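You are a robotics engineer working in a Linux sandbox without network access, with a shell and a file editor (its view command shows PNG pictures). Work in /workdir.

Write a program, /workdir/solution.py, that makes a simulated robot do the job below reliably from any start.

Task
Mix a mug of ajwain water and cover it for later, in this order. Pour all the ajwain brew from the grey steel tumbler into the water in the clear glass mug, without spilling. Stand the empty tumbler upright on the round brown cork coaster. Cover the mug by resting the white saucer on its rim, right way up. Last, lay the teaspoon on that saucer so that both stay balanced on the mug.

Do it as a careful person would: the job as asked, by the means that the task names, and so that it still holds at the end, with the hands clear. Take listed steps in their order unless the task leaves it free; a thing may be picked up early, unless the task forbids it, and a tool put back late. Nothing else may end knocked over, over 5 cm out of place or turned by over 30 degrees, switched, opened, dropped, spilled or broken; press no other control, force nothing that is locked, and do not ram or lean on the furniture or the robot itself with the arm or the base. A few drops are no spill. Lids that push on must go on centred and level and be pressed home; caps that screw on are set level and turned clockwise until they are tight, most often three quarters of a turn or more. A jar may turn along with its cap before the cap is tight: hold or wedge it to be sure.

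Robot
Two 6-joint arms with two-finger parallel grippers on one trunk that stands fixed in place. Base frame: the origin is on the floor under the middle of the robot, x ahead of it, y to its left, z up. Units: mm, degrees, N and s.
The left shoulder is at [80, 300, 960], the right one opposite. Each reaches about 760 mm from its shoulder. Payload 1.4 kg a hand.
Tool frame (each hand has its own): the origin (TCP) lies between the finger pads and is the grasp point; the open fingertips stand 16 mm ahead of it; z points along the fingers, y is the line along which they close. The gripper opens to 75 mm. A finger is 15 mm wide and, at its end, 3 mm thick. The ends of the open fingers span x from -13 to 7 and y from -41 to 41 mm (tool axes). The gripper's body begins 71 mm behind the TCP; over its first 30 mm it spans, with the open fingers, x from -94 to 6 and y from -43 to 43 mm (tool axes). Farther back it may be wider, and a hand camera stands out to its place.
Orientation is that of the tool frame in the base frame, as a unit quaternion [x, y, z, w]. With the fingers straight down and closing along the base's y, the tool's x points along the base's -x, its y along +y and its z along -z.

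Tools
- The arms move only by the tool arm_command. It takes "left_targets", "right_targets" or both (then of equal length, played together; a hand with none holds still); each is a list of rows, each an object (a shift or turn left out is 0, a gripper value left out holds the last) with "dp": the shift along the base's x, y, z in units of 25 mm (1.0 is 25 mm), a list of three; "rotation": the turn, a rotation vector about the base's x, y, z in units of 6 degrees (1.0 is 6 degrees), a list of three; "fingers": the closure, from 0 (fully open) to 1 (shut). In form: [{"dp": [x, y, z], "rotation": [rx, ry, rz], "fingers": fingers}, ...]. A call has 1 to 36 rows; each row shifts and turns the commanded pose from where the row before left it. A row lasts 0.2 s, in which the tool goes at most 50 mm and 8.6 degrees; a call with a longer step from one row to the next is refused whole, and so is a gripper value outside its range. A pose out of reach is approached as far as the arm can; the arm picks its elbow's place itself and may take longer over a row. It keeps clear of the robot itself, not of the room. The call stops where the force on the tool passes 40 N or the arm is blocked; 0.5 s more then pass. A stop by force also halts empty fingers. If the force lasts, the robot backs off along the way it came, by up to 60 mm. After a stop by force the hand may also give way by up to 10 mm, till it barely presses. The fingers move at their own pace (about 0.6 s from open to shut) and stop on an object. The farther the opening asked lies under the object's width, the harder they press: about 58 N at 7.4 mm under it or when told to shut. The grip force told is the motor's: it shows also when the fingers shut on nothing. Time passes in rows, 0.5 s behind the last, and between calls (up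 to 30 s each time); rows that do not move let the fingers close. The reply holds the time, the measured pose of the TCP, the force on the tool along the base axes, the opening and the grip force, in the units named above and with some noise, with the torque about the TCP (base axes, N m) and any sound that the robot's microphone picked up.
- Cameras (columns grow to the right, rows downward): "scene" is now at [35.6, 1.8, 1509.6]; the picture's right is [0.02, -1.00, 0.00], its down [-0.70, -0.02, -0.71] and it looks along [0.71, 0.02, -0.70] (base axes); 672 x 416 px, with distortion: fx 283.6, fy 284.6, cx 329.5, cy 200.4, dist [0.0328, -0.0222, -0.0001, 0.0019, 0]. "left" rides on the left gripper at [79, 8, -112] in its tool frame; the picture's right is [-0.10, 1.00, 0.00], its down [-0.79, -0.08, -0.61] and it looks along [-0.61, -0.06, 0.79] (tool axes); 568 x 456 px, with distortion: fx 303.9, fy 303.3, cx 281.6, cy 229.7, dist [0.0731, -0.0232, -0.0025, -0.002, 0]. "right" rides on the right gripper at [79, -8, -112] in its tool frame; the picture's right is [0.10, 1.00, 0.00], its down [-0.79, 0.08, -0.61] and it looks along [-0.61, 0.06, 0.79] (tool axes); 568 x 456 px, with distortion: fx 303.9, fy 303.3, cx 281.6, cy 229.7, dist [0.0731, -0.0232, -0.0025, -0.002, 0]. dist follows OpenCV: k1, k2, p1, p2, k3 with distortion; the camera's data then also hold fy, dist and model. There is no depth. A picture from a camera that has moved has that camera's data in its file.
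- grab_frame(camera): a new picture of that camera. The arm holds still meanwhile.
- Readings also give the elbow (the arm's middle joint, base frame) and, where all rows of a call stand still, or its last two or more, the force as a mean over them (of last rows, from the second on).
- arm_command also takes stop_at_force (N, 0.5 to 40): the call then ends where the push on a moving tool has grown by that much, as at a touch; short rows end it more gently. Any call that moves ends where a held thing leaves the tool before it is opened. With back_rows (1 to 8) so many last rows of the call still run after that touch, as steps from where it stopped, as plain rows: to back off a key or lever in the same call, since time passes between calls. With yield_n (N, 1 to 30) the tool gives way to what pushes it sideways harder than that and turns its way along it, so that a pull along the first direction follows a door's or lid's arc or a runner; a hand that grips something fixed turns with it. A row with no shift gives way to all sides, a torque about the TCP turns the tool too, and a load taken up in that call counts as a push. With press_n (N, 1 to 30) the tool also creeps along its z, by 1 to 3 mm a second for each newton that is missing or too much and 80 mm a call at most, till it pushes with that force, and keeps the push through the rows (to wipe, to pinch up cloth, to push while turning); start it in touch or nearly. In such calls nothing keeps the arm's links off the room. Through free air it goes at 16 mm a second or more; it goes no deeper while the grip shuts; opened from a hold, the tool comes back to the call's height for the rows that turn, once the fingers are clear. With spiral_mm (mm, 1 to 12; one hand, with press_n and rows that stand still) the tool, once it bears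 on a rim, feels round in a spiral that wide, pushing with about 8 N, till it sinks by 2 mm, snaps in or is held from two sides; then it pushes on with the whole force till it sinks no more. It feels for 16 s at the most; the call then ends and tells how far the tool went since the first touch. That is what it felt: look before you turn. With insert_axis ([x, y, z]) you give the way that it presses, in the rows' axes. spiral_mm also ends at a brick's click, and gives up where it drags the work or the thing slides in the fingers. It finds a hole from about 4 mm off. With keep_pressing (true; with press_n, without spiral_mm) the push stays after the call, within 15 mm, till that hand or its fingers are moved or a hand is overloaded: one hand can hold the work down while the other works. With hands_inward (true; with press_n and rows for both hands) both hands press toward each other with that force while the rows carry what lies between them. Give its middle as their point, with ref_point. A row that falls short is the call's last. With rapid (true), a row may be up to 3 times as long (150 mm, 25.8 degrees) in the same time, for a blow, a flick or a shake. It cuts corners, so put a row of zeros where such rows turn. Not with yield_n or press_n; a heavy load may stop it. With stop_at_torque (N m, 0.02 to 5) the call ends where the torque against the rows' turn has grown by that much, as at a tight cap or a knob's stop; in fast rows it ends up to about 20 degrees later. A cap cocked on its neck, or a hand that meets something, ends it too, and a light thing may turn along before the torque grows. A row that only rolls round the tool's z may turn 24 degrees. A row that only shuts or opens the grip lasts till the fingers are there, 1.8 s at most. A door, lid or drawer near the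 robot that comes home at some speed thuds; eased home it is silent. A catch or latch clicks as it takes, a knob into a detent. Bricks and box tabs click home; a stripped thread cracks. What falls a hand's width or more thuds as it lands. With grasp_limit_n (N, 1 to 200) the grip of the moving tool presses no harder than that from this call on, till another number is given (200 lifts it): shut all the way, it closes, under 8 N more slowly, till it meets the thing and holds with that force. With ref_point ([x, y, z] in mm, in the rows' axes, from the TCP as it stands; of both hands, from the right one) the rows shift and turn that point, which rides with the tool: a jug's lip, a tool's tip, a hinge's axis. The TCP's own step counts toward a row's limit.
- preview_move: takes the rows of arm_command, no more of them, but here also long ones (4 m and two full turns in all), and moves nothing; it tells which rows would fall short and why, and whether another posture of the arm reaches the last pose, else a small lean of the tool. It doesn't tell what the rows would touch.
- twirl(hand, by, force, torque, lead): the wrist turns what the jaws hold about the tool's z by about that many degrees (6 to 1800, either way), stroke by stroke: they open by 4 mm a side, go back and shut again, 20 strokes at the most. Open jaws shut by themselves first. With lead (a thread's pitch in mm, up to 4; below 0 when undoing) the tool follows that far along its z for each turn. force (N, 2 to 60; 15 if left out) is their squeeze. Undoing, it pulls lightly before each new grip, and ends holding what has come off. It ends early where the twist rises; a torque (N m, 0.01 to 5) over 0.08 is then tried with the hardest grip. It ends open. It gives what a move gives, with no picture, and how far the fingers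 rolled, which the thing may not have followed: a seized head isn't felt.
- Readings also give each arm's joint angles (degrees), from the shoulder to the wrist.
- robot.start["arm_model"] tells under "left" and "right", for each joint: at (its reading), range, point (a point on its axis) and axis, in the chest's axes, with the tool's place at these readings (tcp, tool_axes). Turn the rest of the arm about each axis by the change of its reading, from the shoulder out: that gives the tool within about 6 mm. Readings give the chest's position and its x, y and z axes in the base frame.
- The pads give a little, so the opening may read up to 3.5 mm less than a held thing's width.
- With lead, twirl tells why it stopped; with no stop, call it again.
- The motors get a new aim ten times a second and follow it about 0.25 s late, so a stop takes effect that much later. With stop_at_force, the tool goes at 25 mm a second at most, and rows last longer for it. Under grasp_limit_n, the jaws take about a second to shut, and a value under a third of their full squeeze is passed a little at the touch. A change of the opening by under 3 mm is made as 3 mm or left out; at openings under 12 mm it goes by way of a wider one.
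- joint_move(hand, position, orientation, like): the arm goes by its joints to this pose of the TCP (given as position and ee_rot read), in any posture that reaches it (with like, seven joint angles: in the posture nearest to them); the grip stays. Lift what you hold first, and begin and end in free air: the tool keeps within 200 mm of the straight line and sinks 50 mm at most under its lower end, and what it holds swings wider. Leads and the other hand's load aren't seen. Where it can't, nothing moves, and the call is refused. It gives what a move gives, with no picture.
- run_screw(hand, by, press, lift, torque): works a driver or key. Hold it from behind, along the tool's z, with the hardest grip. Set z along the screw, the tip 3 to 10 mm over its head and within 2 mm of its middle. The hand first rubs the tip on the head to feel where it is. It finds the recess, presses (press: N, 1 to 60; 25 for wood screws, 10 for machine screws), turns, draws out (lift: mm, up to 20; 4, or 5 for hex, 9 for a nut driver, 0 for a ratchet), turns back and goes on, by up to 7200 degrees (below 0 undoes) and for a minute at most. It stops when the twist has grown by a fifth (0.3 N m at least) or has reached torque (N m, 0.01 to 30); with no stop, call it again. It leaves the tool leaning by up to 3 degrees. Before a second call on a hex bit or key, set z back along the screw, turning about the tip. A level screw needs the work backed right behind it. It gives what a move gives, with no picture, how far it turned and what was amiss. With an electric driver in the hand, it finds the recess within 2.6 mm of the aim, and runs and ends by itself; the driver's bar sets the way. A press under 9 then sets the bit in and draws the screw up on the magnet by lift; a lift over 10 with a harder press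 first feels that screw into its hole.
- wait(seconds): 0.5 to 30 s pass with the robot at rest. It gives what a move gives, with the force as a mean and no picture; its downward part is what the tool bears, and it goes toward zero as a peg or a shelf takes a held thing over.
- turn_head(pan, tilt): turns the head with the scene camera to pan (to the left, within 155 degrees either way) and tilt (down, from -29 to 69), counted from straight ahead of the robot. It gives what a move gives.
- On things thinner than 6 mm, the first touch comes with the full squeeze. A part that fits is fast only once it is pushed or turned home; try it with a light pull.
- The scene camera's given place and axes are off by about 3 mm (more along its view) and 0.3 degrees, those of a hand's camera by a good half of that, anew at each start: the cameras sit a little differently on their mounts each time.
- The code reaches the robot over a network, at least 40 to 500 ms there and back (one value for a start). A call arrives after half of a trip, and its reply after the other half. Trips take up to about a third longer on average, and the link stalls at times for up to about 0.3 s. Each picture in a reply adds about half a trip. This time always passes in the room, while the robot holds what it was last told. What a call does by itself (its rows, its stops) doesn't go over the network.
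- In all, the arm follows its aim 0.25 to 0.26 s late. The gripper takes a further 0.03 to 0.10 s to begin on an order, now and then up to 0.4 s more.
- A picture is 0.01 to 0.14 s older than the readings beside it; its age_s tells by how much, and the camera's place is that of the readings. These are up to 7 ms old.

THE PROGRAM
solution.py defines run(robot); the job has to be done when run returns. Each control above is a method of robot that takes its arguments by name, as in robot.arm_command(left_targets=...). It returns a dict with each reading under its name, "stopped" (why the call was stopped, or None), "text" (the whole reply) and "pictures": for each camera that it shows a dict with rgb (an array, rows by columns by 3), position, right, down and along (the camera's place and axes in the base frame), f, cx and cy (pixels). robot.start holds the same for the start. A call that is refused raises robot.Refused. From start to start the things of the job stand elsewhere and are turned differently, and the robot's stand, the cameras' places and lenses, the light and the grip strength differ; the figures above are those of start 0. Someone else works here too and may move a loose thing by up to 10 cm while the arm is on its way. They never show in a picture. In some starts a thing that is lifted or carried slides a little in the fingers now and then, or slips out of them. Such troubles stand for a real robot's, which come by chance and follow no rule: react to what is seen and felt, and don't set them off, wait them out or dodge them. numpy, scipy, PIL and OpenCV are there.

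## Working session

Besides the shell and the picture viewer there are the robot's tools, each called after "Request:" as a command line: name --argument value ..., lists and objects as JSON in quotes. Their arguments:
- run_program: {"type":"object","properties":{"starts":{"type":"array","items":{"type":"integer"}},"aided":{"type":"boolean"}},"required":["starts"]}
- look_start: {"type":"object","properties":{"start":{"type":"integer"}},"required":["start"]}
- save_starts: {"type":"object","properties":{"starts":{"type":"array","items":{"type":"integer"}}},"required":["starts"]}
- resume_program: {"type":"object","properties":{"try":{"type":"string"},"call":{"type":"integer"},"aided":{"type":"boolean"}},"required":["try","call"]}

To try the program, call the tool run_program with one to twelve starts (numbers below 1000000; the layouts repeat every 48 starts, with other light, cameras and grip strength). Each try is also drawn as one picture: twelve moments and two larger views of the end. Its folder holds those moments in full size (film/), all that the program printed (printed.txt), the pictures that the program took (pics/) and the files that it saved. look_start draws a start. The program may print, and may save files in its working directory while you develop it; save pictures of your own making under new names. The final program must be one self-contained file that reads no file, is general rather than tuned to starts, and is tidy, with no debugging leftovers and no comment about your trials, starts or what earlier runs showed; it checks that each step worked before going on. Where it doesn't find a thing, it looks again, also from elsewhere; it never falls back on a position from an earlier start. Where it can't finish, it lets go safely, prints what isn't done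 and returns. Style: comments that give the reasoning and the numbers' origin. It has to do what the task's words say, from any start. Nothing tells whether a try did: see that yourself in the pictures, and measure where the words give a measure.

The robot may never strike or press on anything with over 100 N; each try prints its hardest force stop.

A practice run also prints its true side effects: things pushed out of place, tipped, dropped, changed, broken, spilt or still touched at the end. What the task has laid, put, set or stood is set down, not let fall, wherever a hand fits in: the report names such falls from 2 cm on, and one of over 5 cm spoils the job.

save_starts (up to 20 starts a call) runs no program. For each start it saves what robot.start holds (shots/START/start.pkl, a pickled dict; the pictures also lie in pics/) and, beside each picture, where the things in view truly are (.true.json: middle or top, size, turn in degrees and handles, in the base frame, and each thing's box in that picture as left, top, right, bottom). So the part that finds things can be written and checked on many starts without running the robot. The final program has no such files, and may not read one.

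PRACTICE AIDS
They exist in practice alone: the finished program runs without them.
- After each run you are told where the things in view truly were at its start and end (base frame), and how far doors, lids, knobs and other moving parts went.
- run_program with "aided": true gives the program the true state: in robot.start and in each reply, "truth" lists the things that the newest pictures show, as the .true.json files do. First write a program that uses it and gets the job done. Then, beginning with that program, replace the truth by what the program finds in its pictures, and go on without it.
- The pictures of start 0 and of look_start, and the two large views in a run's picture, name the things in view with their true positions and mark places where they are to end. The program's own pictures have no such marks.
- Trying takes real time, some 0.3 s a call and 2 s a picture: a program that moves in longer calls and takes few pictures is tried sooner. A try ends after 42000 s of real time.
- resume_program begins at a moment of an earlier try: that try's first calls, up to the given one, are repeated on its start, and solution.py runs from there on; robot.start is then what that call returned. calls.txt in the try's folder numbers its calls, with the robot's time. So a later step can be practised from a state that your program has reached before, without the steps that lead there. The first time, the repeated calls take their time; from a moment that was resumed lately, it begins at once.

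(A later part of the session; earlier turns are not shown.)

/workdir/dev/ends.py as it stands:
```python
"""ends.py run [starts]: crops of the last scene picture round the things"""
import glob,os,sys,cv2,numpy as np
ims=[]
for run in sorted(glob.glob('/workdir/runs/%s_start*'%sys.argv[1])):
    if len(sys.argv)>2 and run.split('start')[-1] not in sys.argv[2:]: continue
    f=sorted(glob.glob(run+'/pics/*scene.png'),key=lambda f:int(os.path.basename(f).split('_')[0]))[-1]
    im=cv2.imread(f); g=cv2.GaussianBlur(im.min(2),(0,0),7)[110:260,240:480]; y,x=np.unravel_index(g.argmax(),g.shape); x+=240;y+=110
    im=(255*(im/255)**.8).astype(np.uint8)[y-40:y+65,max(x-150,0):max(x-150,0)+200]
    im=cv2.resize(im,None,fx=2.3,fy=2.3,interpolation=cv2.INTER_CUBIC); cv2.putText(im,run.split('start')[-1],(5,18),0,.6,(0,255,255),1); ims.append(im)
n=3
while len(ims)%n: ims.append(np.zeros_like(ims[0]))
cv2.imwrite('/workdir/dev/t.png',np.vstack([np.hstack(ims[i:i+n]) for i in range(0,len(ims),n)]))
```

View /workdir/dev/t.png

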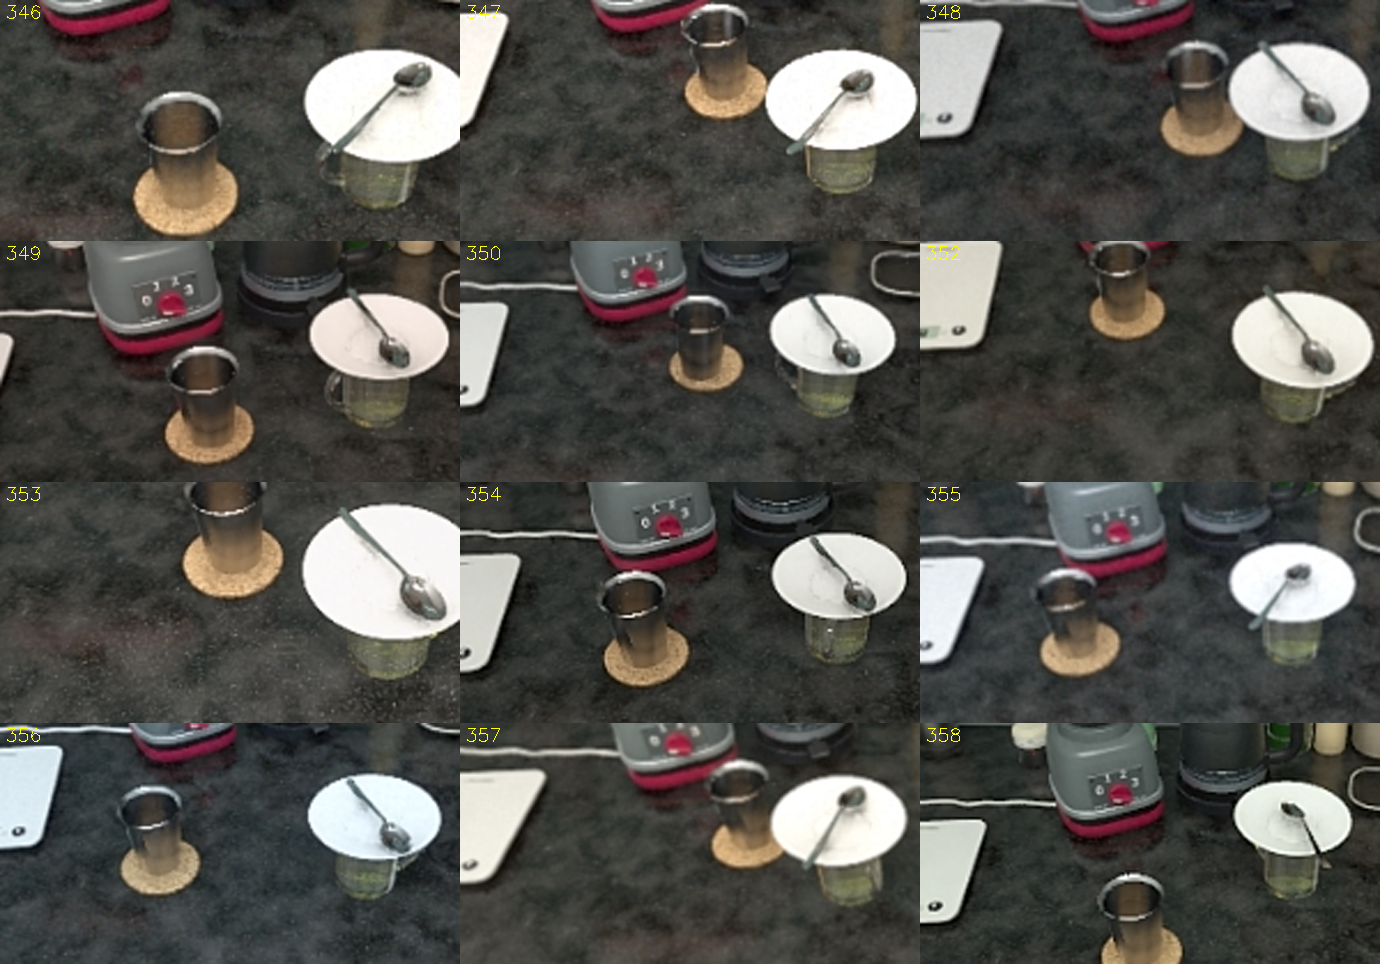

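Request:
run_program --starts '[359,362,363,364,367,368,369,361,366,370,376,408]'

```text
start 359: the program ran to its end; ended at 543 s after 200 calls; force stops 0; side effects: none; picture: runs/057_start359/film.png
truly, at the start (base frame, mm): steel tumbler middle [462.0, 114.0, 957.0], turned 114.0 degrees; glass mug middle [590.0, -143.0, 955.0], turned -31.0 degrees; coaster middle [664.0, 170.0, 913.0], turned 89.0 degrees; saucer middle [705.0, -301.0, 920.0], turned 95.0 degrees; rim of the glass mug top [577.0, -135.0, 1000.0], turned 137.0 degrees; teaspoon middle [466.0, -86.0, 918.0], turned 84.0 degrees; kitchen scale tare button middle [678.0, 359.0, 929.0], slid to -0.0 (shut 0.0, open 2.0); right counter cupboard door middle [424.0, -359.0, 511.0], turned to 0.0 degrees (shut 0.0, open 108.0); top drawer middle [622.0, 540.0, 779.0], slid to 0.0 (shut 0.0, open 475.0)
truly, at the end (base frame, mm): steel tumbler middle [669.0, 171.0, 963.0], turned 170.0 degrees; glass mug middle [590.0, -143.0, 955.0], turned -31.0 degrees; coaster middle [664.0, 170.0, 913.0], turned 88.0 degrees; saucer middle [577.0, -136.0, 1008.0], turned 103.0 degrees; rim of the glass mug top [577.0, -135.0, 1000.0], turned 137.0 degrees; teaspoon middle [576.0, -138.0, 1023.0], turned -162.0 degrees
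truly, parts that move: kitchen scale tare button slides from 0 (shut) to 2 (open) mm: -0 at the start, -0 to -0 on the way, -0 at the end; right counter cupboard door turns from 0 (shut) to 108 (open) degrees: 0 at the start, 0 to 0 on the way, 0 at the end; top drawer slides from 0 (shut) to 475 (open) mm: 0 at the start, 0 to 0 on the way, 0 at the end; grinder dial turns from 0 (shut) to 144 (open) degrees: 0 at the start, 0 to 0 on the way, 0 at the end; kettle switch turns from 0 (shut) to 14 (open) degrees: 0 at the start, 0 to 0 on the way, 0 at the end; left counter cupboard door turns from 0 (shut) to 108 (open) degrees: 0 at the start, 0 to 0 on the way, 0 at the end; kettle lid turns from 0 (shut) to 82 (open) degrees: -0 at the start, -0 to -0 on the way, -0 at the end
Done.

start 362: the program ran to its end; ended at 326 s after 150 calls; force stops 0; side effects: none; picture: runs/057_start362/film.png
truly, at the start (base frame, mm): steel tumbler middle [458.0, 112.0, 957.0], turned 142.0 degrees; glass mug middle [624.0, -18.0, 955.0], turned -165.0 degrees; coaster middle [674.0, 171.0, 913.0], turned 143.0 degrees; saucer middle [626.0, -257.0, 920.0], turned -99.0 degrees; rim of the glass mug top [638.0, -14.0, 1000.0], turned 3.0 degrees; teaspoon middle [400.0, -116.0, 918.0], turned 102.0 degrees; kitchen scale tare button middle [628.0, 409.0, 929.0], slid to -0.0 (shut 0.0, open 2.0)
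truly, at the end (base frame, mm): steel tumbler middle [676.0, 173.0, 963.0], turned 156.0 degrees; glass mug middle [624.0, -18.0, 955.0], turned -165.0 degrees; coaster middle [674.0, 171.0, 913.0], turned 143.0 degrees; saucer middle [636.0, -14.0, 1008.0], turned -79.0 degrees; rim of the glass mug top [638.0, -14.0, 1000.0], turned 3.0 degrees; teaspoon middle [634.0, -12.0, 1023.0], turned 153.0 degrees; kitchen scale tare button middle [628.0, 409.0, 929.0], slid to -0.0 (shut 0.0, open 2.0)
truly, parts that move: kitchen scale tare button slides from 0 (shut) to 2 (open) mm: -0 at the start, -0 to -0 on the way, -0 at the end; grinder dial turns from 0 (shut) to 144 (open) degrees: 0 at the start, 0 to 0 on the way, 0 at the end; kettle switch turns from 0 (shut) to 14 (open) degrees: 0 at the start, 0 to 0 on the way, 0 at the end; top drawer slides from 0 (shut) to 475 (open) mm: 0 at the start, 0 to 0 on the way, 0 at the end; kettle lid turns from 0 (shut) to 82 (open) degrees: -0 at the start, -0 to -0 on the way, -0 at the end; left counter cupboard door turns from 0 (shut) to 108 (open) degrees: 0 at the start, 0 to 0 on the way, 0 at the end; narrow unit drawer slides from 0 (shut) to 475 (open) mm: 0 at the start, 0 to 0 on the way, 0 at the end; right counter cupboard door turns from 0 (shut) to 108 (open) degrees: 0 at the start, 0 to 0 on the way, 0 at the end
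Done.

start 363: the program ran to its end; ended at 298 s after 138 calls; force stops 0; side effects: none; picture: runs/057_start363/film.png
truly, at the start (base frame, mm): steel tumbler middle [520.0, 136.0, 957.0], turned -4.0 degrees; glass mug middle [588.0, -24.0, 955.0], turned 159.0 degrees; coaster middle [658.0, 184.0, 913.0], turned -36.0 degrees; saucer middle [620.0, -297.0, 920.0], turned 29.0 degrees; rim of the glass mug top [602.0, -29.0, 1000.0], turned -33.0 degrees; teaspoon middle [438.0, -67.0, 918.0], turned 47.0 degrees; kitchen scale tare button middle [628.0, 409.0, 929.0], slid to -0.0 (shut 0.0, open 2.0); top drawer middle [572.0, 590.0, 779.0], slid to 0.0 (shut 0.0, open 475.0)
truly, at the end (base frame, mm): steel tumbler middle [654.0, 186.0, 963.0], turned 5.0 degrees; glass mug middle [588.0, -24.0, 955.0], turned 159.0 degrees; coaster middle [658.0, 184.0, 913.0], turned -36.0 degrees; saucer middle [602.0, -29.0, 1008.0], turned 57.0 degrees; rim of the glass mug top [602.0, -29.0, 1000.0], turned -33.0 degrees; teaspoon middle [584.0, -39.0, 1020.0], turned 27.0 degrees; kitchen scale tare button middle [628.0, 409.0, 929.0], slid to -0.0 (shut 0.0, open 2.0)
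truly, parts that move: kitchen scale tare button slides from 0 (shut) to 2 (open) mm: -0 at the start, -0 to -0 on the way, -0 at the end; top drawer slides from 0 (shut) to 475 (open) mm: 0 at the start, 0 to 0 on the way, 0 at the end; grinder dial turns from 0 (shut) to 144 (open) degrees: 0 at the start, 0 to 0 on the way, 0 at the end; kettle switch turns from 0 (shut) to 14 (open) degrees: 0 at the start, 0 to 0 on the way, 0 at the end; kettle lid turns from 0 (shut) to 82 (open) degrees: -0 at the start, -0 to -0 on the way, -0 at the end; narrow unit drawer slides from 0 (shut) to 475 (open) mm: 0 at the start, 0 to 0 on the way, 0 at the end; left counter cupboard door turns from 0 (shut) to 108 (open) degrees: 0 at the start, 0 to 0 on the way, 0 at the end
Done.

start 364: the program ran to its end; ended at 414 s after 172 calls; force stops 0; side effects: none; picture: runs/057_start364/film.png
truly, at the start (base frame, mm): steel tumbler middle [491.0, 282.0, 957.0], turned 1.0 degrees; glass mug middle [608.0, -33.0, 955.0], turned -29.0 degrees; coaster middle [745.0, 208.0, 913.0], turned -162.0 degrees; saucer middle [521.0, -232.0, 920.0], turned -114.0 degrees; rim of the glass mug top [595.0, -26.0, 1000.0], turned 139.0 degrees; teaspoon middle [492.0, 20.0, 918.0], turned -109.0 degrees; right counter cupboard door middle [424.0, -259.0, 511.0], turned to 0.0 degrees (shut 0.0, open 108.0); kitchen scale tare button middle [678.0, 459.0, 929.0], slid to -0.0 (shut 0.0, open 2.0); left counter cupboard door middle [424.0, 139.0, 511.0], turned to 0.0 degrees (shut 0.0, open 108.0)
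truly, at the end (base frame, mm): steel tumbler middle [744.0, 209.0, 963.0], turned -5.0 degrees; glass mug middle [608.0, -33.0, 955.0], turned -29.0 degrees; coaster middle [745.0, 208.0, 913.0], turned -163.0 degrees; saucer middle [595.0, -26.0, 1008.0], turned -95.0 degrees; rim of the glass mug top [595.0, -26.0, 1000.0], turned 139.0 degrees; teaspoon middle [602.0, -21.0, 1022.0], turned -150.0 degrees
truly, parts that move: right counter cupboard door turns from 0 (shut) to 108 (open) degrees: 0 at the start, 0 to 0 on the way, 0 at the end; kitchen scale tare button slides from 0 (shut) to 2 (open) mm: -0 at the start, -0 to -0 on the way, -0 at the end; left counter cupboard door turns from 0 (shut) to 108 (open) degrees: 0 at the start, 0 to 0 on the way, 0 at the end; grinder dial turns from 0 (shut) to 144 (open) degrees: 0 at the start, 0 to 0 on the way, 0 at the end; kettle switch turns from 0 (shut) to 14 (open) degrees: 0 at the start, 0 to 0 on the way, 0 at the end; kettle lid turns from 0 (shut) to 82 (open) degrees: -0 at the start, -0 to -0 on the way, -0 at the end; top drawer slides from 0 (shut) to 475 (open) mm: 0 at the start, 0 to 0 on the way, 0 at the end; second drawer slides from 0 (shut) to 475 (open) mm: 0 at the start, 0 to 0 on the way, 0 at the end
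Done.

start 367: the program ran to its end; ended at 413 s after 168 calls; force stops 0; side effects: none; picture: runs/057_start367/film.png
truly, at the start (base frame, mm): steel tumbler middle [492.0, 38.0, 957.0], turned -43.0 degrees; glass mug middle [681.0, -162.0, 955.0], turned 11.0 degrees; coaster middle [690.0, 132.0, 913.0], turned -161.0 degrees; saucer middle [505.0, -378.0, 920.0], turned 70.0 degrees; rim of the glass mug top [666.0, -165.0, 1000.0], turned 179.0 degrees; teaspoon middle [373.0, -126.0, 918.0], turned -93.0 degrees; kitchen scale tare button middle [628.0, 309.0, 929.0], slid to -0.0 (shut 0.0, open 2.0); top drawer middle [572.0, 490.0, 779.0], slid to 0.0 (shut 0.0, open 475.0); kitchen scale middle [710.0, 370.0, 919.0], turned -86.0 degrees
truly, at the end (base frame, mm): steel tumbler middle [690.0, 133.0, 963.0], turned 44.0 degrees; glass mug middle [681.0, -162.0, 955.0], turned 11.0 degrees; coaster middle [690.0, 132.0, 913.0], turned -161.0 degrees; saucer middle [666.0, -165.0, 1008.0], turned 93.0 degrees; rim of the glass mug top [666.0, -165.0, 1000.0], turned 179.0 degrees; teaspoon middle [675.0, -162.0, 1021.0], turned -166.0 degrees; top drawer middle [572.0, 490.0, 779.0], slid to 0.0 (shut 0.0, open 475.0)
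truly, parts that move: kitchen scale tare button slides from 0 (shut) to 2 (open) mm: -0 at the start, -0 to -0 on the way, -0 at the end; top drawer slides from 0 (shut) to 475 (open) mm: 0 at the start, 0 to 0 on the way, 0 at the end; grinder dial turns from 0 (shut) to 144 (open) degrees: 0 at the start, 0 to 0 on the way, 0 at the end; kettle switch turns from 0 (shut) to 14 (open) degrees: 0 at the start, 0 to 0 on the way, 0 at the end; kettle lid turns from 0 (shut) to 82 (open) degrees: -0 at the start, -0 to -0 on the way, -0 at the end; timer dial turns from 0 (shut) to 355 (open) degrees: 0 at the start, 0 to 0 on the way, 0 at the end; second drawer slides from 0 (shut) to 475 (open) mm: 0 at the start, 0 to 0 on the way, 0 at the end; right counter cupboard door turns from 0 (shut) to 108 (open) degrees: 0 at the start, 0 to 0 on the way, 0 at the end
Done.

start 368: the program ran to its end; ended at 447 s after 171 calls; force stops 0; side effects: none; picture: runs/057_start368/film.png
truly, at the start (base frame, mm): steel tumbler middle [464.0, 48.0, 957.0], turned -141.0 degrees; glass mug middle [667.0, -35.0, 955.0], turned -115.0 degrees; coaster middle [708.0, 126.0, 913.0], turned -146.0 degrees; saucer middle [685.0, -287.0, 920.0], turned -159.0 degrees; rim of the glass mug top [673.0, -21.0, 1000.0], turned 53.0 degrees; teaspoon middle [482.0, -216.0, 918.0], turned 108.0 degrees; kitchen scale tare button middle [678.0, 409.0, 929.0], slid to -0.0 (shut 0.0, open 2.0); right counter cupboard door middle [424.0, -309.0, 511.0], turned to 0.0 degrees (shut 0.0, open 108.0); top drawer middle [622.0, 590.0, 779.0], slid to 0.0 (shut 0.0, open 475.0); left counter cupboard door middle [424.0, 89.0, 511.0], turned to 0.0 degrees (shut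 0.0, open 108.0)
truly, at the end (base frame, mm): steel tumbler middle [704.0, 128.0, 963.0], turned -129.0 degrees; glass mug middle [667.0, -35.0, 955.0], turned -116.0 degrees; coaster middle [708.0, 126.0, 913.0], turned -146.0 degrees; saucer middle [672.0, -22.0, 1008.0], turned -138.0 degrees; rim of the glass mug top [673.0, -21.0, 1000.0], turned 52.0 degrees; teaspoon middle [678.0, -21.0, 1022.0], turned -156.0 degrees
truly, parts that move: kitchen scale tare button slides from 0 (shut) to 2 (open) mm: -0 at the start, -0 to -0 on the way, -0 at the end; right counter cupboard door turns from 0 (shut) to 108 (open) degrees: 0 at the start, 0 to 0 on the way, 0 at the end; top drawer slides from 0 (shut) to 475 (open) mm: 0 at the start, 0 to 0 on the way, 0 at the end; left counter cupboard door turns from 0 (shut) to 108 (open) degrees: 0 at the start, 0 to 0 on the way, 0 at the end; grinder dial turns from 0 (shut) to 144 (open) degrees: 0 at the start, 0 to 0 on the way, 0 at the end; kettle switch turns from 0 (shut) to 14 (open) degrees: 0 at the start, 0 to 0 on the way, 0 at the end; kettle lid turns from 0 (shut) to 82 (open) degrees: -0 at the start, -0 to -0 on the way, -0 at the end; second drawer slides from 0 (shut) to 475 (open) mm: 0 at the start, 0 to 0 on the way, 0 at the end
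Done.

start 369: the program ran to its end; ended at 326 s after 143 calls; force stops 0; side effects: none; picture: runs/057_start369/film.png
truly, at the start (base frame, mm): steel tumbler middle [484.0, 166.0, 957.0], turned -107.0 degrees; glass mug middle [698.0, 40.0, 955.0], turned -153.0 degrees; coaster middle [651.0, 245.0, 913.0], turned -115.0 degrees; saucer middle [642.0, -231.0, 920.0], turned -161.0 degrees; rim of the glass mug top [711.0, 47.0, 1000.0], turned 15.0 degrees; teaspoon middle [447.0, -145.0, 918.0], turned 84.0 degrees; narrow unit drawer middle [574.0, -610.0, 781.0], slid to 0.0 (shut 0.0, open 475.0)
truly, at the end (base frame, mm): steel tumbler middle [655.0, 245.0, 963.0], turned -97.0 degrees; glass mug middle [698.0, 40.0, 955.0], turned -153.0 degrees; coaster middle [651.0, 245.0, 913.0], turned -115.0 degrees; saucer middle [711.0, 48.0, 1008.0], turned -146.0 degrees; rim of the glass mug top [711.0, 47.0, 1000.0], turned 15.0 degrees; teaspoon middle [705.0, 52.0, 1023.0], turned 161.0 degrees; kitchen scale tare button middle [628.0, 509.0, 929.0], slid to -0.0 (shut 0.0, open 2.0)
truly, parts that move: narrow unit drawer slides from 0 (shut) to 475 (open) mm: 0 at the start, 0 to 0 on the way, 0 at the end; kitchen scale tare button slides from 0 (shut) to 2 (open) mm: -0 at the start, -0 to -0 on the way, -0 at the end; grinder dial turns from 0 (shut) to 144 (open) degrees: 0 at the start, 0 to 0 on the way, 0 at the end; kettle switch turns from 0 (shut) to 14 (open) degrees: 0 at the start, 0 to 0 on the way, 0 at the end; kettle lid turns from 0 (shut) to 82 (open) degrees: -0 at the start, -0 to -0 on the way, -0 at the end; left counter cupboard door turns from 0 (shut) to 108 (open) degrees: 0 at the start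, 0 to 0 on the way, 0 at the end; induction plate heat dial turns from 210 (shut) to 0 (open) degrees: 210 at the start, 210 to 210 on the way, 210 at the end; right counter cupboard door turns from 0 (shut) to 108 (open) degrees: 0 at the start, 0 to 0 on the way, 0 at the end
Done.

start 361: the program ran to its end; ended at 945 s after 293 calls; force stops 1, the hardest at 40 N; side effects: none; picture: runs/057_start361/film.png
truly, at the start (base frame, mm): steel tumbler middle [463.0, -36.0, 957.0], turned -70.0 degrees; glass mug middle [544.0, -175.0, 955.0], turned -77.0 degrees; coaster middle [812.0, -112.0, 913.0], turned 7.0 degrees; saucer middle [719.0, -361.0, 920.0], turned 50.0 degrees; rim of the glass mug top [541.0, -160.0, 1000.0], turned 91.0 degrees; teaspoon middle [419.0, -203.0, 918.0], turned 92.0 degrees; top drawer middle [622.0, 440.0, 779.0], slid to 0.0 (shut 0.0, open 475.0); kitchen scale tare button middle [678.0, 259.0, 929.0], slid to -0.0 (shut 0.0, open 2.0); right counter cupboard door middle [424.0, -459.0, 511.0], turned to 0.0 degrees (shut 0.0, open 108.0); second drawer middle [622.0, 440.0, 635.0], slid to 0.0 (shut 0.0, open 475.0)
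truly, at the end (base frame, mm): steel tumbler middle [802.0, -115.0, 963.0], turned -56.0 degrees; glass mug middle [545.0, -175.0, 955.0], turned -77.0 degrees; coaster middle [812.0, -111.0, 913.0], turned 7.0 degrees; saucer middle [540.0, -160.0, 1008.0], turned 84.0 degrees; rim of the glass mug top [541.0, -160.0, 1000.0], turned 91.0 degrees; teaspoon middle [541.0, -161.0, 1022.0], turned 136.0 degrees
truly, parts that move: top drawer slides from 0 (shut) to 475 (open) mm: 0 at the start, 0 to 0 on the way, 0 at the end; kitchen scale tare button slides from 0 (shut) to 2 (open) mm: -0 at the start, -0 to -0 on the way, -0 at the end; right counter cupboard door turns from 0 (shut) to 108 (open) degrees: 0 at the start, 0 to 0 on the way, 0 at the end; second drawer slides from 0 (shut) to 475 (open) mm: 0 at the start, 0 to 0 on the way, 0 at the end; grinder dial turns from 0 (shut) to 144 (open) degrees: 0 at the start, 0 to 0 on the way, 0 at the end; kettle switch turns from 0 (shut) to 14 (open) degrees: 0 at the start, 0 to 0 on the way, 0 at the end; kettle lid turns from 0 (shut) to 82 (open) degrees: -0 at the start, -0 to -0 on the way, -0 at the end; left counter cupboard door turns from 0 (shut) to 108 (open) degrees: 0 at the start, 0 to 0 on the way, 0 at the end
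Trouble: the right arm was stopped (stopped in row 5 (right hand): the force on the tool passed its limit at 40 N (the readings are from after the stop); the commanded pose is now the measured one).
Trouble: neither hand can get at the teaspoon.
Done.

start 366: the program ran to its end; ended at 563 s after 206 calls; force stops 0; side effects: something was spilt; picture: runs/057_start366/film.png
truly, at the start (base frame, mm): steel tumbler middle [463.0, 68.0, 957.0], turned -178.0 degrees; glass mug middle [632.0, 90.0, 955.0], turned 54.0 degrees; coaster middle [761.0, 57.0, 913.0], turned -86.0 degrees; saucer middle [650.0, -198.0, 920.0], turned 116.0 degrees; rim of the glass mug top [623.0, 78.0, 1000.0], turned -138.0 degrees; teaspoon middle [438.0, -63.0, 918.0], turned -125.0 degrees; kitchen scale tare button middle [628.0, 459.0, 929.0], slid to -0.0 (shut 0.0, open 2.0)
truly, at the end (base frame, mm): steel tumbler middle [758.0, 59.0, 963.0], turned -178.0 degrees; glass mug middle [626.0, 94.0, 955.0], turned 54.0 degrees; coaster middle [761.0, 57.0, 913.0], turned -87.0 degrees; saucer middle [625.0, 83.0, 1009.0], turned 141.0 degrees; rim of the glass mug top [617.0, 82.0, 1000.0], turned -138.0 degrees; teaspoon middle [625.0, 85.0, 1023.0], turned -145.0 degrees; kitchen scale tare button middle [628.0, 459.0, 929.0], slid to -0.0 (shut 0.0, open 2.0)
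truly, parts that move: kitchen scale tare button slides from 0 (shut) to 2 (open) mm: -0 at the start, -0 to -0 on the way, -0 at the end; grinder dial turns from 0 (shut) to 144 (open) degrees: 0 at the start, 0 to 0 on the way, 0 at the end; kettle switch turns from 0 (shut) to 14 (open) degrees: 0 at the start, 0 to 0 on the way, 0 at the end; kettle lid turns from 0 (shut) to 82 (open) degrees: -0 at the start, -0 to -0 on the way, -0 at the end; narrow unit drawer slides from 0 (shut) to 475 (open) mm: 0 at the start, 0 to 0 on the way, 0 at the end; left counter cupboard door turns from 0 (shut) to 108 (open) degrees: 0 at the start, 0 to 0 on the way, 0 at the end; top drawer slides from 0 (shut) to 475 (open) mm: 0 at the start, 0 to 0 on the way, 0 at the end; induction plate heat dial turns from 210 (shut) to 0 (open) degrees: 210 at the start, 210 to 210 on the way, 210 at the end
Trouble: cannot find the mug.
Done.

start 370: the program ran to its end; ended at 585 s after 215 calls; force stops 0; side effects: none; picture: runs/057_start370/film.png
truly, at the start (base frame, mm): steel tumbler middle [532.0, 161.0, 957.0], turned -94.0 degrees; glass mug middle [569.0, 43.0, 955.0], turned 114.0 degrees; coaster middle [788.0, 44.0, 913.0], turned 61.0 degrees; saucer middle [642.0, -187.0, 920.0], turned -113.0 degrees; rim of the glass mug top [575.0, 29.0, 1000.0], turned -78.0 degrees; teaspoon middle [426.0, -178.0, 918.0], turned 107.0 degrees; right counter cupboard door middle [424.0, -259.0, 511.0], turned to 0.0 degrees (shut 0.0, open 108.0); kitchen scale tare button middle [678.0, 459.0, 929.0], slid to -0.0 (shut 0.0, open 2.0); left counter cupboard door middle [424.0, 139.0, 511.0], turned to 0.0 degrees (shut 0.0, open 108.0)
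truly, at the end (base frame, mm): steel tumbler middle [783.0, 40.0, 963.0], turned -124.0 degrees; glass mug middle [569.0, 43.0, 955.0], turned 114.0 degrees; coaster middle [788.0, 44.0, 913.0], turned 62.0 degrees; saucer middle [577.0, 29.0, 1008.0], turned -111.0 degrees; rim of the glass mug top [575.0, 29.0, 1000.0], turned -78.0 degrees; teaspoon middle [572.0, 28.0, 1023.0], turned -146.0 degrees
truly, parts that move: right counter cupboard door turns from 0 (shut) to 108 (open) degrees: 0 at the start, 0 to 0 on the way, 0 at the end; kitchen scale tare button slides from 0 (shut) to 2 (open) mm: -0 at the start, -0 to -0 on the way, -0 at the end; left counter cupboard door turns from 0 (shut) to 108 (open) degrees: 0 at the start, 0 to 0 on the way, 0 at the end; grinder dial turns from 0 (shut) to 144 (open) degrees: 0 at the start, 0 to 0 on the way, 0 at the end; kettle switch turns from 0 (shut) to 14 (open) degrees: 0 at the start, 0 to 0 on the way, 0 at the end; kettle lid turns from 0 (shut) to 82 (open) degrees: -0 at the start, -0 to -0 on the way, -0 at the end; top drawer slides from 0 (shut) to 475 (open) mm: 0 at the start, 0 to 0 on the way, 0 at the end; narrow unit drawer slides from 0 (shut) to 475 (open) mm: 0 at the start, 0 to 0 on the way, 0 at the end
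Trouble: the teaspoon slipped out of the fingers.
Done.

start 376: the program ran to its end; ended at 632 s after 205 calls; force stops 0; side effects: none; picture: runs/057_start376/film.png
truly, at the start (base frame, mm): steel tumbler middle [460.0, 161.0, 957.0], turned 8.0 degrees; glass mug middle [592.0, 30.0, 955.0], turned 84.0 degrees; coaster middle [765.0, 27.0, 913.0], turned -138.0 degrees; saucer middle [644.0, -145.0, 920.0], turned -9.0 degrees; rim of the glass mug top [591.0, 15.0, 1000.0], turned -108.0 degrees; teaspoon middle [513.0, -48.0, 918.0], turned -95.0 degrees; right counter cupboard door middle [424.0, -259.0, 511.0], turned to 0.0 degrees (shut 0.0, open 108.0); kitchen scale tare button middle [678.0, 459.0, 929.0], slid to -0.0 (shut 0.0, open 2.0); left counter cupboard door middle [424.0, 139.0, 511.0], turned to 0.0 degrees (shut 0.0, open 108.0)
truly, at the end (base frame, mm): steel tumbler middle [770.0, 23.0, 963.0], turned -25.0 degrees; glass mug middle [589.0, 33.0, 955.0], turned 89.0 degrees; coaster middle [765.0, 27.0, 913.0], turned -139.0 degrees; saucer middle [589.0, 17.0, 1008.0], turned 7.0 degrees; rim of the glass mug top [589.0, 18.0, 1000.0], turned -103.0 degrees; teaspoon middle [592.0, 15.0, 1022.0], turned 155.0 degrees
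truly, parts that move: right counter cupboard door turns from 0 (shut) to 108 (open) degrees: 0 at the start, 0 to 0 on the way, 0 at the end; kitchen scale tare button slides from 0 (shut) to 2 (open) mm: -0 at the start, -0 to -0 on the way, -0 at the end; left counter cupboard door turns from 0 (shut) to 108 (open) degrees: 0 at the start, 0 to 0 on the way, 0 at the end; grinder dial turns from 0 (shut) to 144 (open) degrees: 0 at the start, 0 to 0 on the way, 0 at the end; kettle switch turns from 0 (shut) to 14 (open) degrees: 0 at the start, 0 to 0 on the way, 0 at the end; narrow unit drawer slides from 0 (shut) to 475 (open) mm: 0 at the start, 0 to 0 on the way, 0 at the end; kettle lid turns from 0 (shut) to 82 (open) degrees: -0 at the start, -0 to -0 on the way, -0 at the end; top drawer slides from 0 (shut) to 475 (open) mm: 0 at the start, 0 to 0 on the way, 0 at the end
Done.

start 408: the program ran to its end; ended at 573 s after 204 calls; force stops 0; side effects: none; picture: runs/057_start408/film.png
truly, at the start (base frame, mm): steel tumbler middle [642.0, 321.0, 957.0], turned 57.0 degrees; glass mug middle [743.0, -9.0, 955.0], turned 9.0 degrees; coaster middle [816.0, 230.0, 913.0], turned 78.0 degrees; saucer middle [641.0, -170.0, 920.0], turned -76.0 degrees; rim of the glass mug top [728.0, -11.0, 1000.0], turned 177.0 degrees; teaspoon middle [545.0, 53.0, 918.0], turned 76.0 degrees; left counter cupboard door middle [524.0, 239.0, 511.0], turned to 0.0 degrees (shut 0.0, open 108.0); right counter cupboard door middle [524.0, -159.0, 511.0], turned to 0.0 degrees (shut 0.0, open 108.0); narrow unit drawer middle [724.0, -560.0, 781.0], slid to 0.0 (shut 0.0, open 475.0)
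truly, at the end (base frame, mm): steel tumbler middle [802.0, 239.0, 963.0], turned 52.0 degrees; glass mug middle [743.0, -9.0, 955.0], turned 9.0 degrees; coaster middle [816.0, 230.0, 913.0], turned 78.0 degrees; saucer middle [729.0, -10.0, 1008.0], turned -66.0 degrees; rim of the glass mug top [728.0, -11.0, 1000.0], turned 177.0 degrees; teaspoon middle [712.0, -19.0, 1020.0], turned 23.0 degrees
truly, parts that move: left counter cupboard door turns from 0 (shut) to 108 (open) degrees: 0 at the start, 0 to 0 on the way, 0 at the end; right counter cupboard door turns from 0 (shut) to 108 (open) degrees: 0 at the start, 0 to 0 on the way, 0 at the end; narrow unit drawer slides from 0 (shut) to 475 (open) mm: 0 at the start, 0 to 0 on the way, 0 at the end; grinder dial turns from 0 (shut) to 144 (open) degrees: 0 at the start, 0 to 0 on the way, 0 at the end; kettle switch turns from 0 (shut) to 14 (open) degrees: 0 at the start, 0 to 0 on the way, 0 at the end; kitchen scale tare button slides from 0 (shut) to 2 (open) mm: -0 at the start, -0 to -0 on the way, -0 at the end; kettle lid turns from 0 (shut) to 82 (open) degrees: -0 at the start, -0 to -0 on the way, -0 at the end; top drawer slides from 0 (shut) to 475 (open) mm: 0 at the start, 0 to 0 on the way, 0 at the end
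Done.
```

```bash
cd /workdir; ls runs | tail -15; cd dev; python ends.py 057; cd ..; ls runs/057_start366 runs/057_start366/pics runs/057_start366/film; cat runs/057_start366/printed.txt
```

```text
056_start356
056_start357
056_start358
057_start359
057_start361
057_start362
057_start363
057_start364
057_start366
057_start367
057_start368
057_start369
057_start370
057_start376
057_start408
runs/057_start366:
calls.txt
film
film.png
pics
printed.txt
solution.py

runs/057_start366/film:
00_0s.png
01_39s.png
02_84s.png
03_132s.png
04_181s.png
05_325s.png
06_384s.png
07_438s.png
08_507s.png
09_539s.png
10_562s.png
11_563s.png

runs/057_start366/pics:
000_left.json
000_left.png
000_right.json
000_right.png
000_scene.json
000_scene.png
006_scene.json
006_scene.png
008_scene.json
008_scene.png
010_scene.json
010_scene.png
012_scene.json
012_scene.png
018_left.json
018_left.png
020_left.json
020_left.png
023_left.json
023_left.png
024_scene.json
024_scene.png
026_left.json
026_left.png
029_scene.json
029_scene.png
033_right.json
033_right.png
035_right.json
035_right.png
038_right.json
038_right.png
040_right.json
040_right.png
043_scene.json
043_scene.png
044_scene.json
044_scene.png
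045_scene.json
045_scene.png
050_scene.json
050_scene.png
051_left.json
051_left.png
053_scene.json
053_scene.png
054_left.json
054_left.png
062_left.json
062_left.png
065_left.json
065_left.png
066_scene.json
066_scene.png
067_left.json
067_left.png
069_left.json
069_left.png
072_left.json
072_left.png
073_left.json
073_left.png
075_left.json
075_left.png
078_left.json
078_left.png
080_left.json
080_left.png
089_left.json
089_left.png
090_left.json
090_left.png
093_left.json
093_left.png
106_scene.json
106_scene.png
107_left.json
107_left.png
109_scene.json
109_scene.png
110_left.json
110_left.png
115_left.json
115_left.png
119_left.json
119_left.png
120_scene.json
120_scene.png
121_left.json
121_left.png
134_scene.json
134_scene.png
135_scene.json
135_scene.png
138_scene.json
138_scene.png
139_right.json
139_right.png
142_scene.json
142_scene.png
143_right.json
143_right.png
147_right.json
147_right.png
149_right.json
149_right.png
150_scene.json
150_scene.png
151_right.json
151_right.png
153_left.json
153_left.png
155_left.json
155_left.png
161_scene.json
161_scene.png
163_scene.json
163_scene.png
165_scene.json
165_scene.png
167_scene.json
167_scene.png
169_scene.json
169_scene.png
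172_left.json
172_left.png
174_left.json
174_left.png
176_left.json
176_left.png
178_left.json
178_left.png
181_left.json
181_left.png
183_left.json
183_left.png
187_right.json
187_right.png
188_scene.json
188_scene.png
189_right.json
189_right.png
199_scene.json
199_scene.png
200_scene.json
200_scene.png
203_scene.json
203_scene.png
204_right.json
204_right.png
206_scene.json
206_scene.png
207_right.json
207_right.png
212_right.json
212_right.png
214_right.json
214_right.png
215_scene.json
215_scene.png
216_right.json
216_right.png
226_scene.json
226_scene.png
227_scene.json
227_scene.png
228_scene.json
228_scene.png
229_scene.json
229_scene.png
230_scene.json
230_scene.png
231_scene.json
231_scene.png
Trouble: cannot find the mug.
Done.
```

View /workdir/dev/t.png

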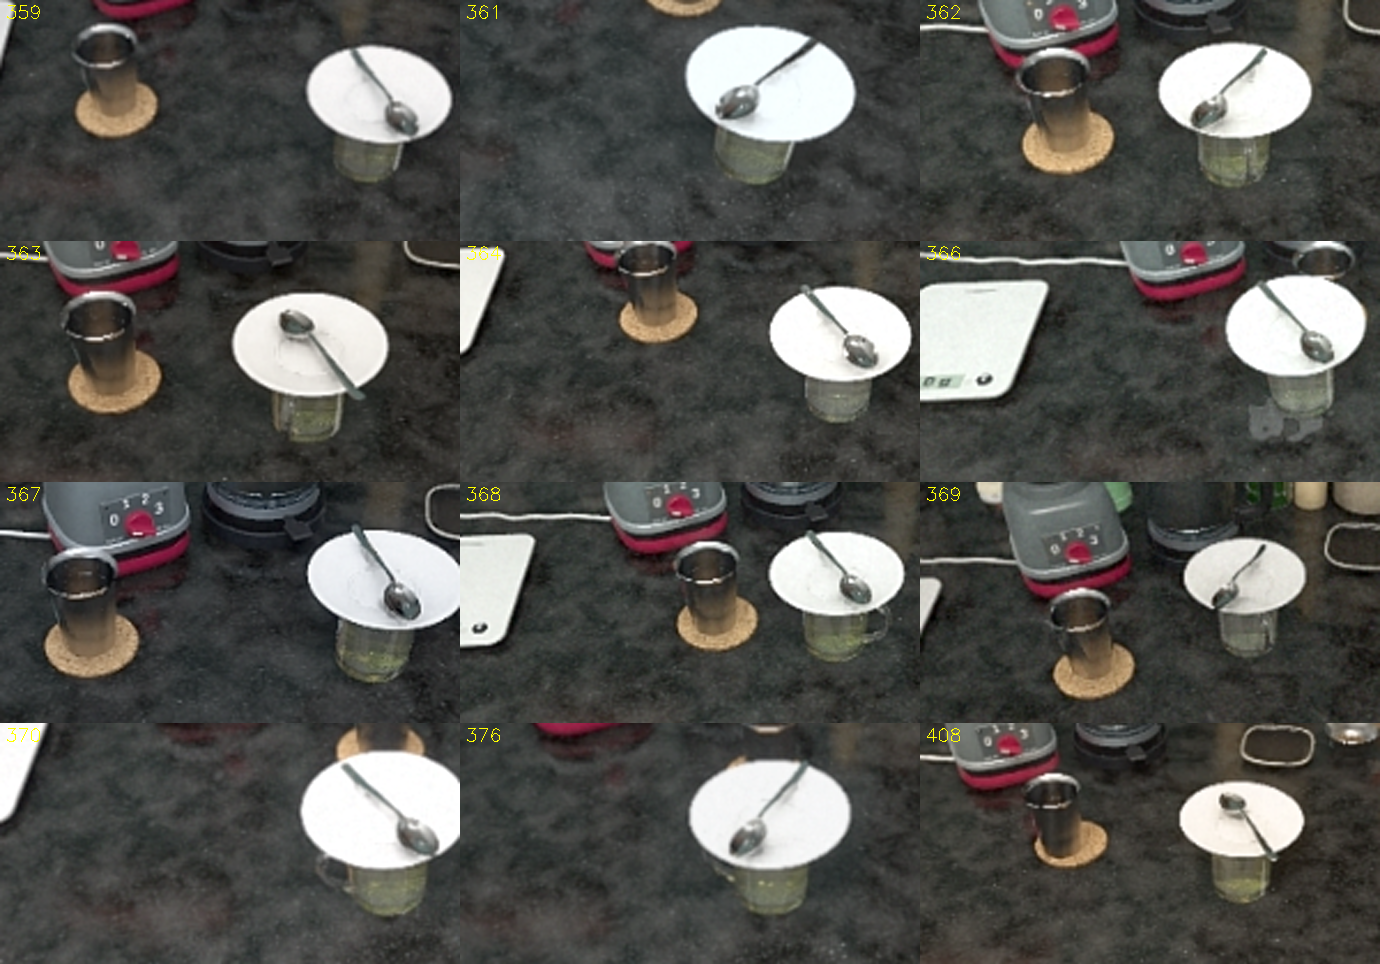

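View /workdir/runs/057_start366/film.png

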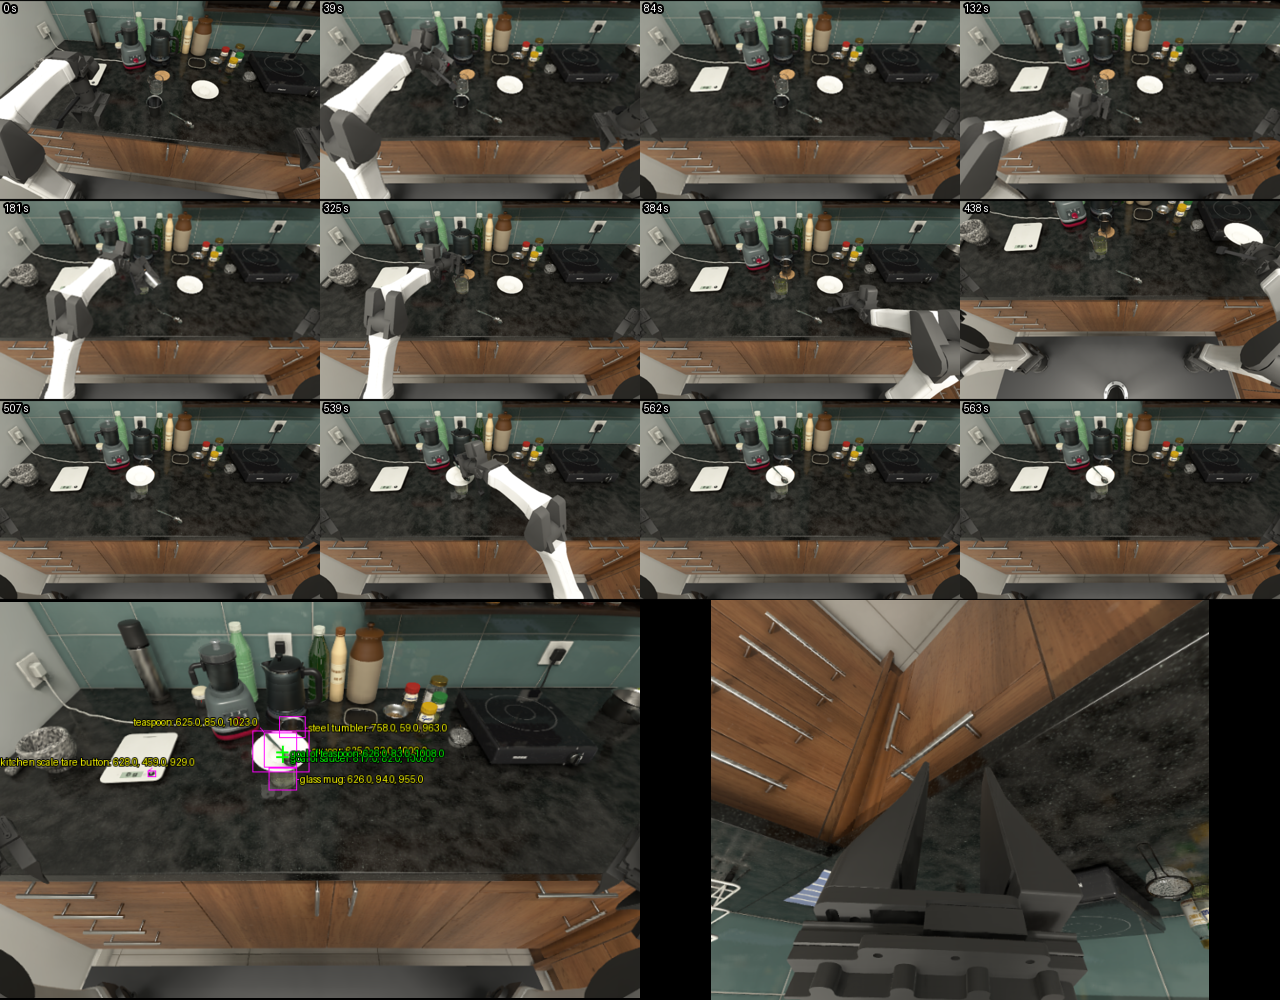

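```bash
cd /workdir; cut -c1-220 runs/057_start366/calls.txt | sed -n 40,125p; cat runs/057_start408/printed.txt; ls runs/057_start408/pics | tail -8
```

```text
40 121.5 s grab_frame
41 121.8 s grab_frame
42 125.4 s arm_command
43 125.4 s grab_frame
44 125.7 s grab_frame
45 127.3 s arm_command
46 130.9 s arm_command
47 132.1 s arm_command
48 133.2 s arm_command
49 134.6 s arm_command
50 137.2 s arm_command
51 137.2 s grab_frame
52 139.2 s arm_command
53 139.3 s grab_frame
54 139.6 s grab_frame
55 139.9 s grab_frame
56 141.7 s arm_command
57 141.8 s grab_frame
58 149.2 s arm_command
59 149.3 s grab_frame
60 149.6 s grab_frame
61 154.8 s arm_command
62 154.8 s grab_frame
63 162.0 s arm_command
64 162.1 s grab_frame
65 169.5 s arm_command
66 169.6 s grab_frame
67 171.3 s arm_command
68 174.9 s wait
69 180.7 s arm_command
70 186.5 s arm_command
71 192.3 s arm_command
72 192.3 s grab_frame
73 192.6 s grab_frame
74 224.2 s arm_command
75 224.3 s grab_frame
76 225.8 s arm_command
77 227.6 s arm_command
78 229.4 s arm_command
79 231.0 s arm_command
80 232.1 s arm_command
81 233.1 s arm_command
82 235.3 s arm_command
83 237.6 s arm_command
84 268.6 s arm_command
85 271.7 s arm_command
86 271.8 s grab_frame
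87 272.1 s grab_frame
88 275.4 s arm_command
89 275.4 s grab_frame
90 275.7 s grab_frame
91 279.7 s arm_command
92 280.8 s arm_command
93 282.7 s arm_command
94 285.2 s arm_command
95 285.3 s grab_frame
96 319.9 s arm_command
97 324.5 s arm_command
98 324.6 s grab_frame
99 324.8 s grab_frame
100 325.1 s grab_frame
101 337.7 s arm_command
102 342.4 s arm_command
103 344.6 s arm_command
104 346.2 s arm_command
105 347.4 s arm_command
106 348.4 s arm_command
107 352.1 s arm_command
108 354.7 s arm_command
109 359.7 s arm_command
110 364.5 s arm_command
111 364.6 s grab_frame
112 366.1 s grab_frame
113 367.8 s arm_command
114 374.3 s arm_command
115 374.4 s grab_frame
116 374.7 s grab_frame
117 379.7 s arm_command
118 384.1 s arm_command
119 384.2 s grab_frame
120 384.4 s grab_frame
121 387.3 s arm_command
122 388.9 s arm_command
123 391.3 s arm_command
124 391.3 s grab_frame
125 398.2 s arm_command
Done.
232_scene.json
232_scene.png
233_scene.json
233_scene.png
234_scene.json
234_scene.png
235_scene.json
235_scene.png
```

```bash
cd /workdir/runs/057_start366; python - <<'E'
import cv2, numpy as np, json
names=['050_scene','051_left','053_scene','054_left','062_left','065_left','066_scene','067_left','069_left','072_left','073_left','075_left','078_left','080_left','089_left','090_left','093_left','106_scene','107_left','109_scene']
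ims=[]
for n in names:
    im=cv2.imread(f'pics/{n}.png')
    if 'scene' in n:
        im=im[100:290,200:437]
    im=cv2.resize(im,(355,285))
    im=np.clip((im/255.)**0.7*255,0,255).astype(np.uint8)
    cv2.putText(im,n,(3,15),0,0.5,(0,255,255),1)
    ims.append(im)
rows=[np.hstack(ims[i:i+4]) for i in range(0,20,4)]
cv2.imwrite('/workdir/dev/t.png',np.vstack(rows))
E
cat pics/089_left.json | head -40; grep -n "def " /workdir/src/p4.py
```

```text
{"position": [333.1, 148.3, 972.6], "right": [0.5806, 0.8137, 0.0291], "down": [-0.1484, 0.0706, 0.9864], "along": [0.8006, -0.577, 0.1617], "f": 303.9, "cx": 281.6, "cy": 229.7, "fy": 303.3, "dist": [0.0731, -0.0232, -0.0025, -0.002, 0], "model": "radial", "age_s": 0.038}28:def grips(name):
48:def leaning(name, poses, degrees):
57:def pouring(height):
65:def wetting(poses, grip):
73:    def __init__(self, robot):
84:    def picture(self, camera):
87:    def look(self, camera, sought=(), anywhere=False):
99:    def park(self, *arms):
106:    def other(self, arm):
109:    def search(self, *names):
113:        def done(camera, anywhere=True):
136:    def in_place(self, name, arm):
158:    def stand_back(self, arm):
173:    def view(self, arm, name, pitch, roll=0, distance=130):
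185:        def hidden(pose):
197:    def calibrate(self, arm):
219:    def survey(self):
234:    def over_mug(self, arm):
254:    def on_coaster(self, arm):
266:    def on_mug(self, arm):
273:    def on_saucer(self, arm):
291:    def brink(self, name, poses):
296:    def aside(self, name, taker=None, grip=None):
311:    def plan_pick(self, arm, name, grip, pose):
323:    def can_take(self, name):
328:    def plan_goal(self, arm, name, grip, goals):
339:    def plan_held(self, arm, goals):
343:    def plan_stroke(self, ways, cost, touched):
349:    def holds(self, name, goals):
355:    def choose(self, name, holds, later=None):
368:    def fetch(self, name, goals, later=None):
407:    def pick(self, arm, name, grip):
442:    def deepen(self, arm, tool):
451:    def rake(self):
479:    def check_grip(self, arm):
489:    def tool_for(self, arm, poses):
493:    def hover(self, arm, goal):
500:    def confirm(self, arm, goals):
507:    def bring(self, name, goals, base=None, later=None):
517:    def put(self, name, goals, base=None):
521:    def renew_grip(self, arm):
536:    def let_go(self, arm, name):
543:    def set_down(self, arm, pose):
560:    def bottom_out(self, arm, tool):
571:    def clear_hands(self):
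579:    def give_up(self):
592:    def pour(self):
603:        def move(poses, pace):
627:    def rests_on(self, name, base):
637:    def put_on(self, name, goals, base):
643:    def stand_tumbler(self):
661:    def push_tumbler(self):
682:    def covered(self):
686:    def cover_mug(self):
702:    def lay_teaspoon(self):
712:    def insist(self, step):
727:def run(robot):
```

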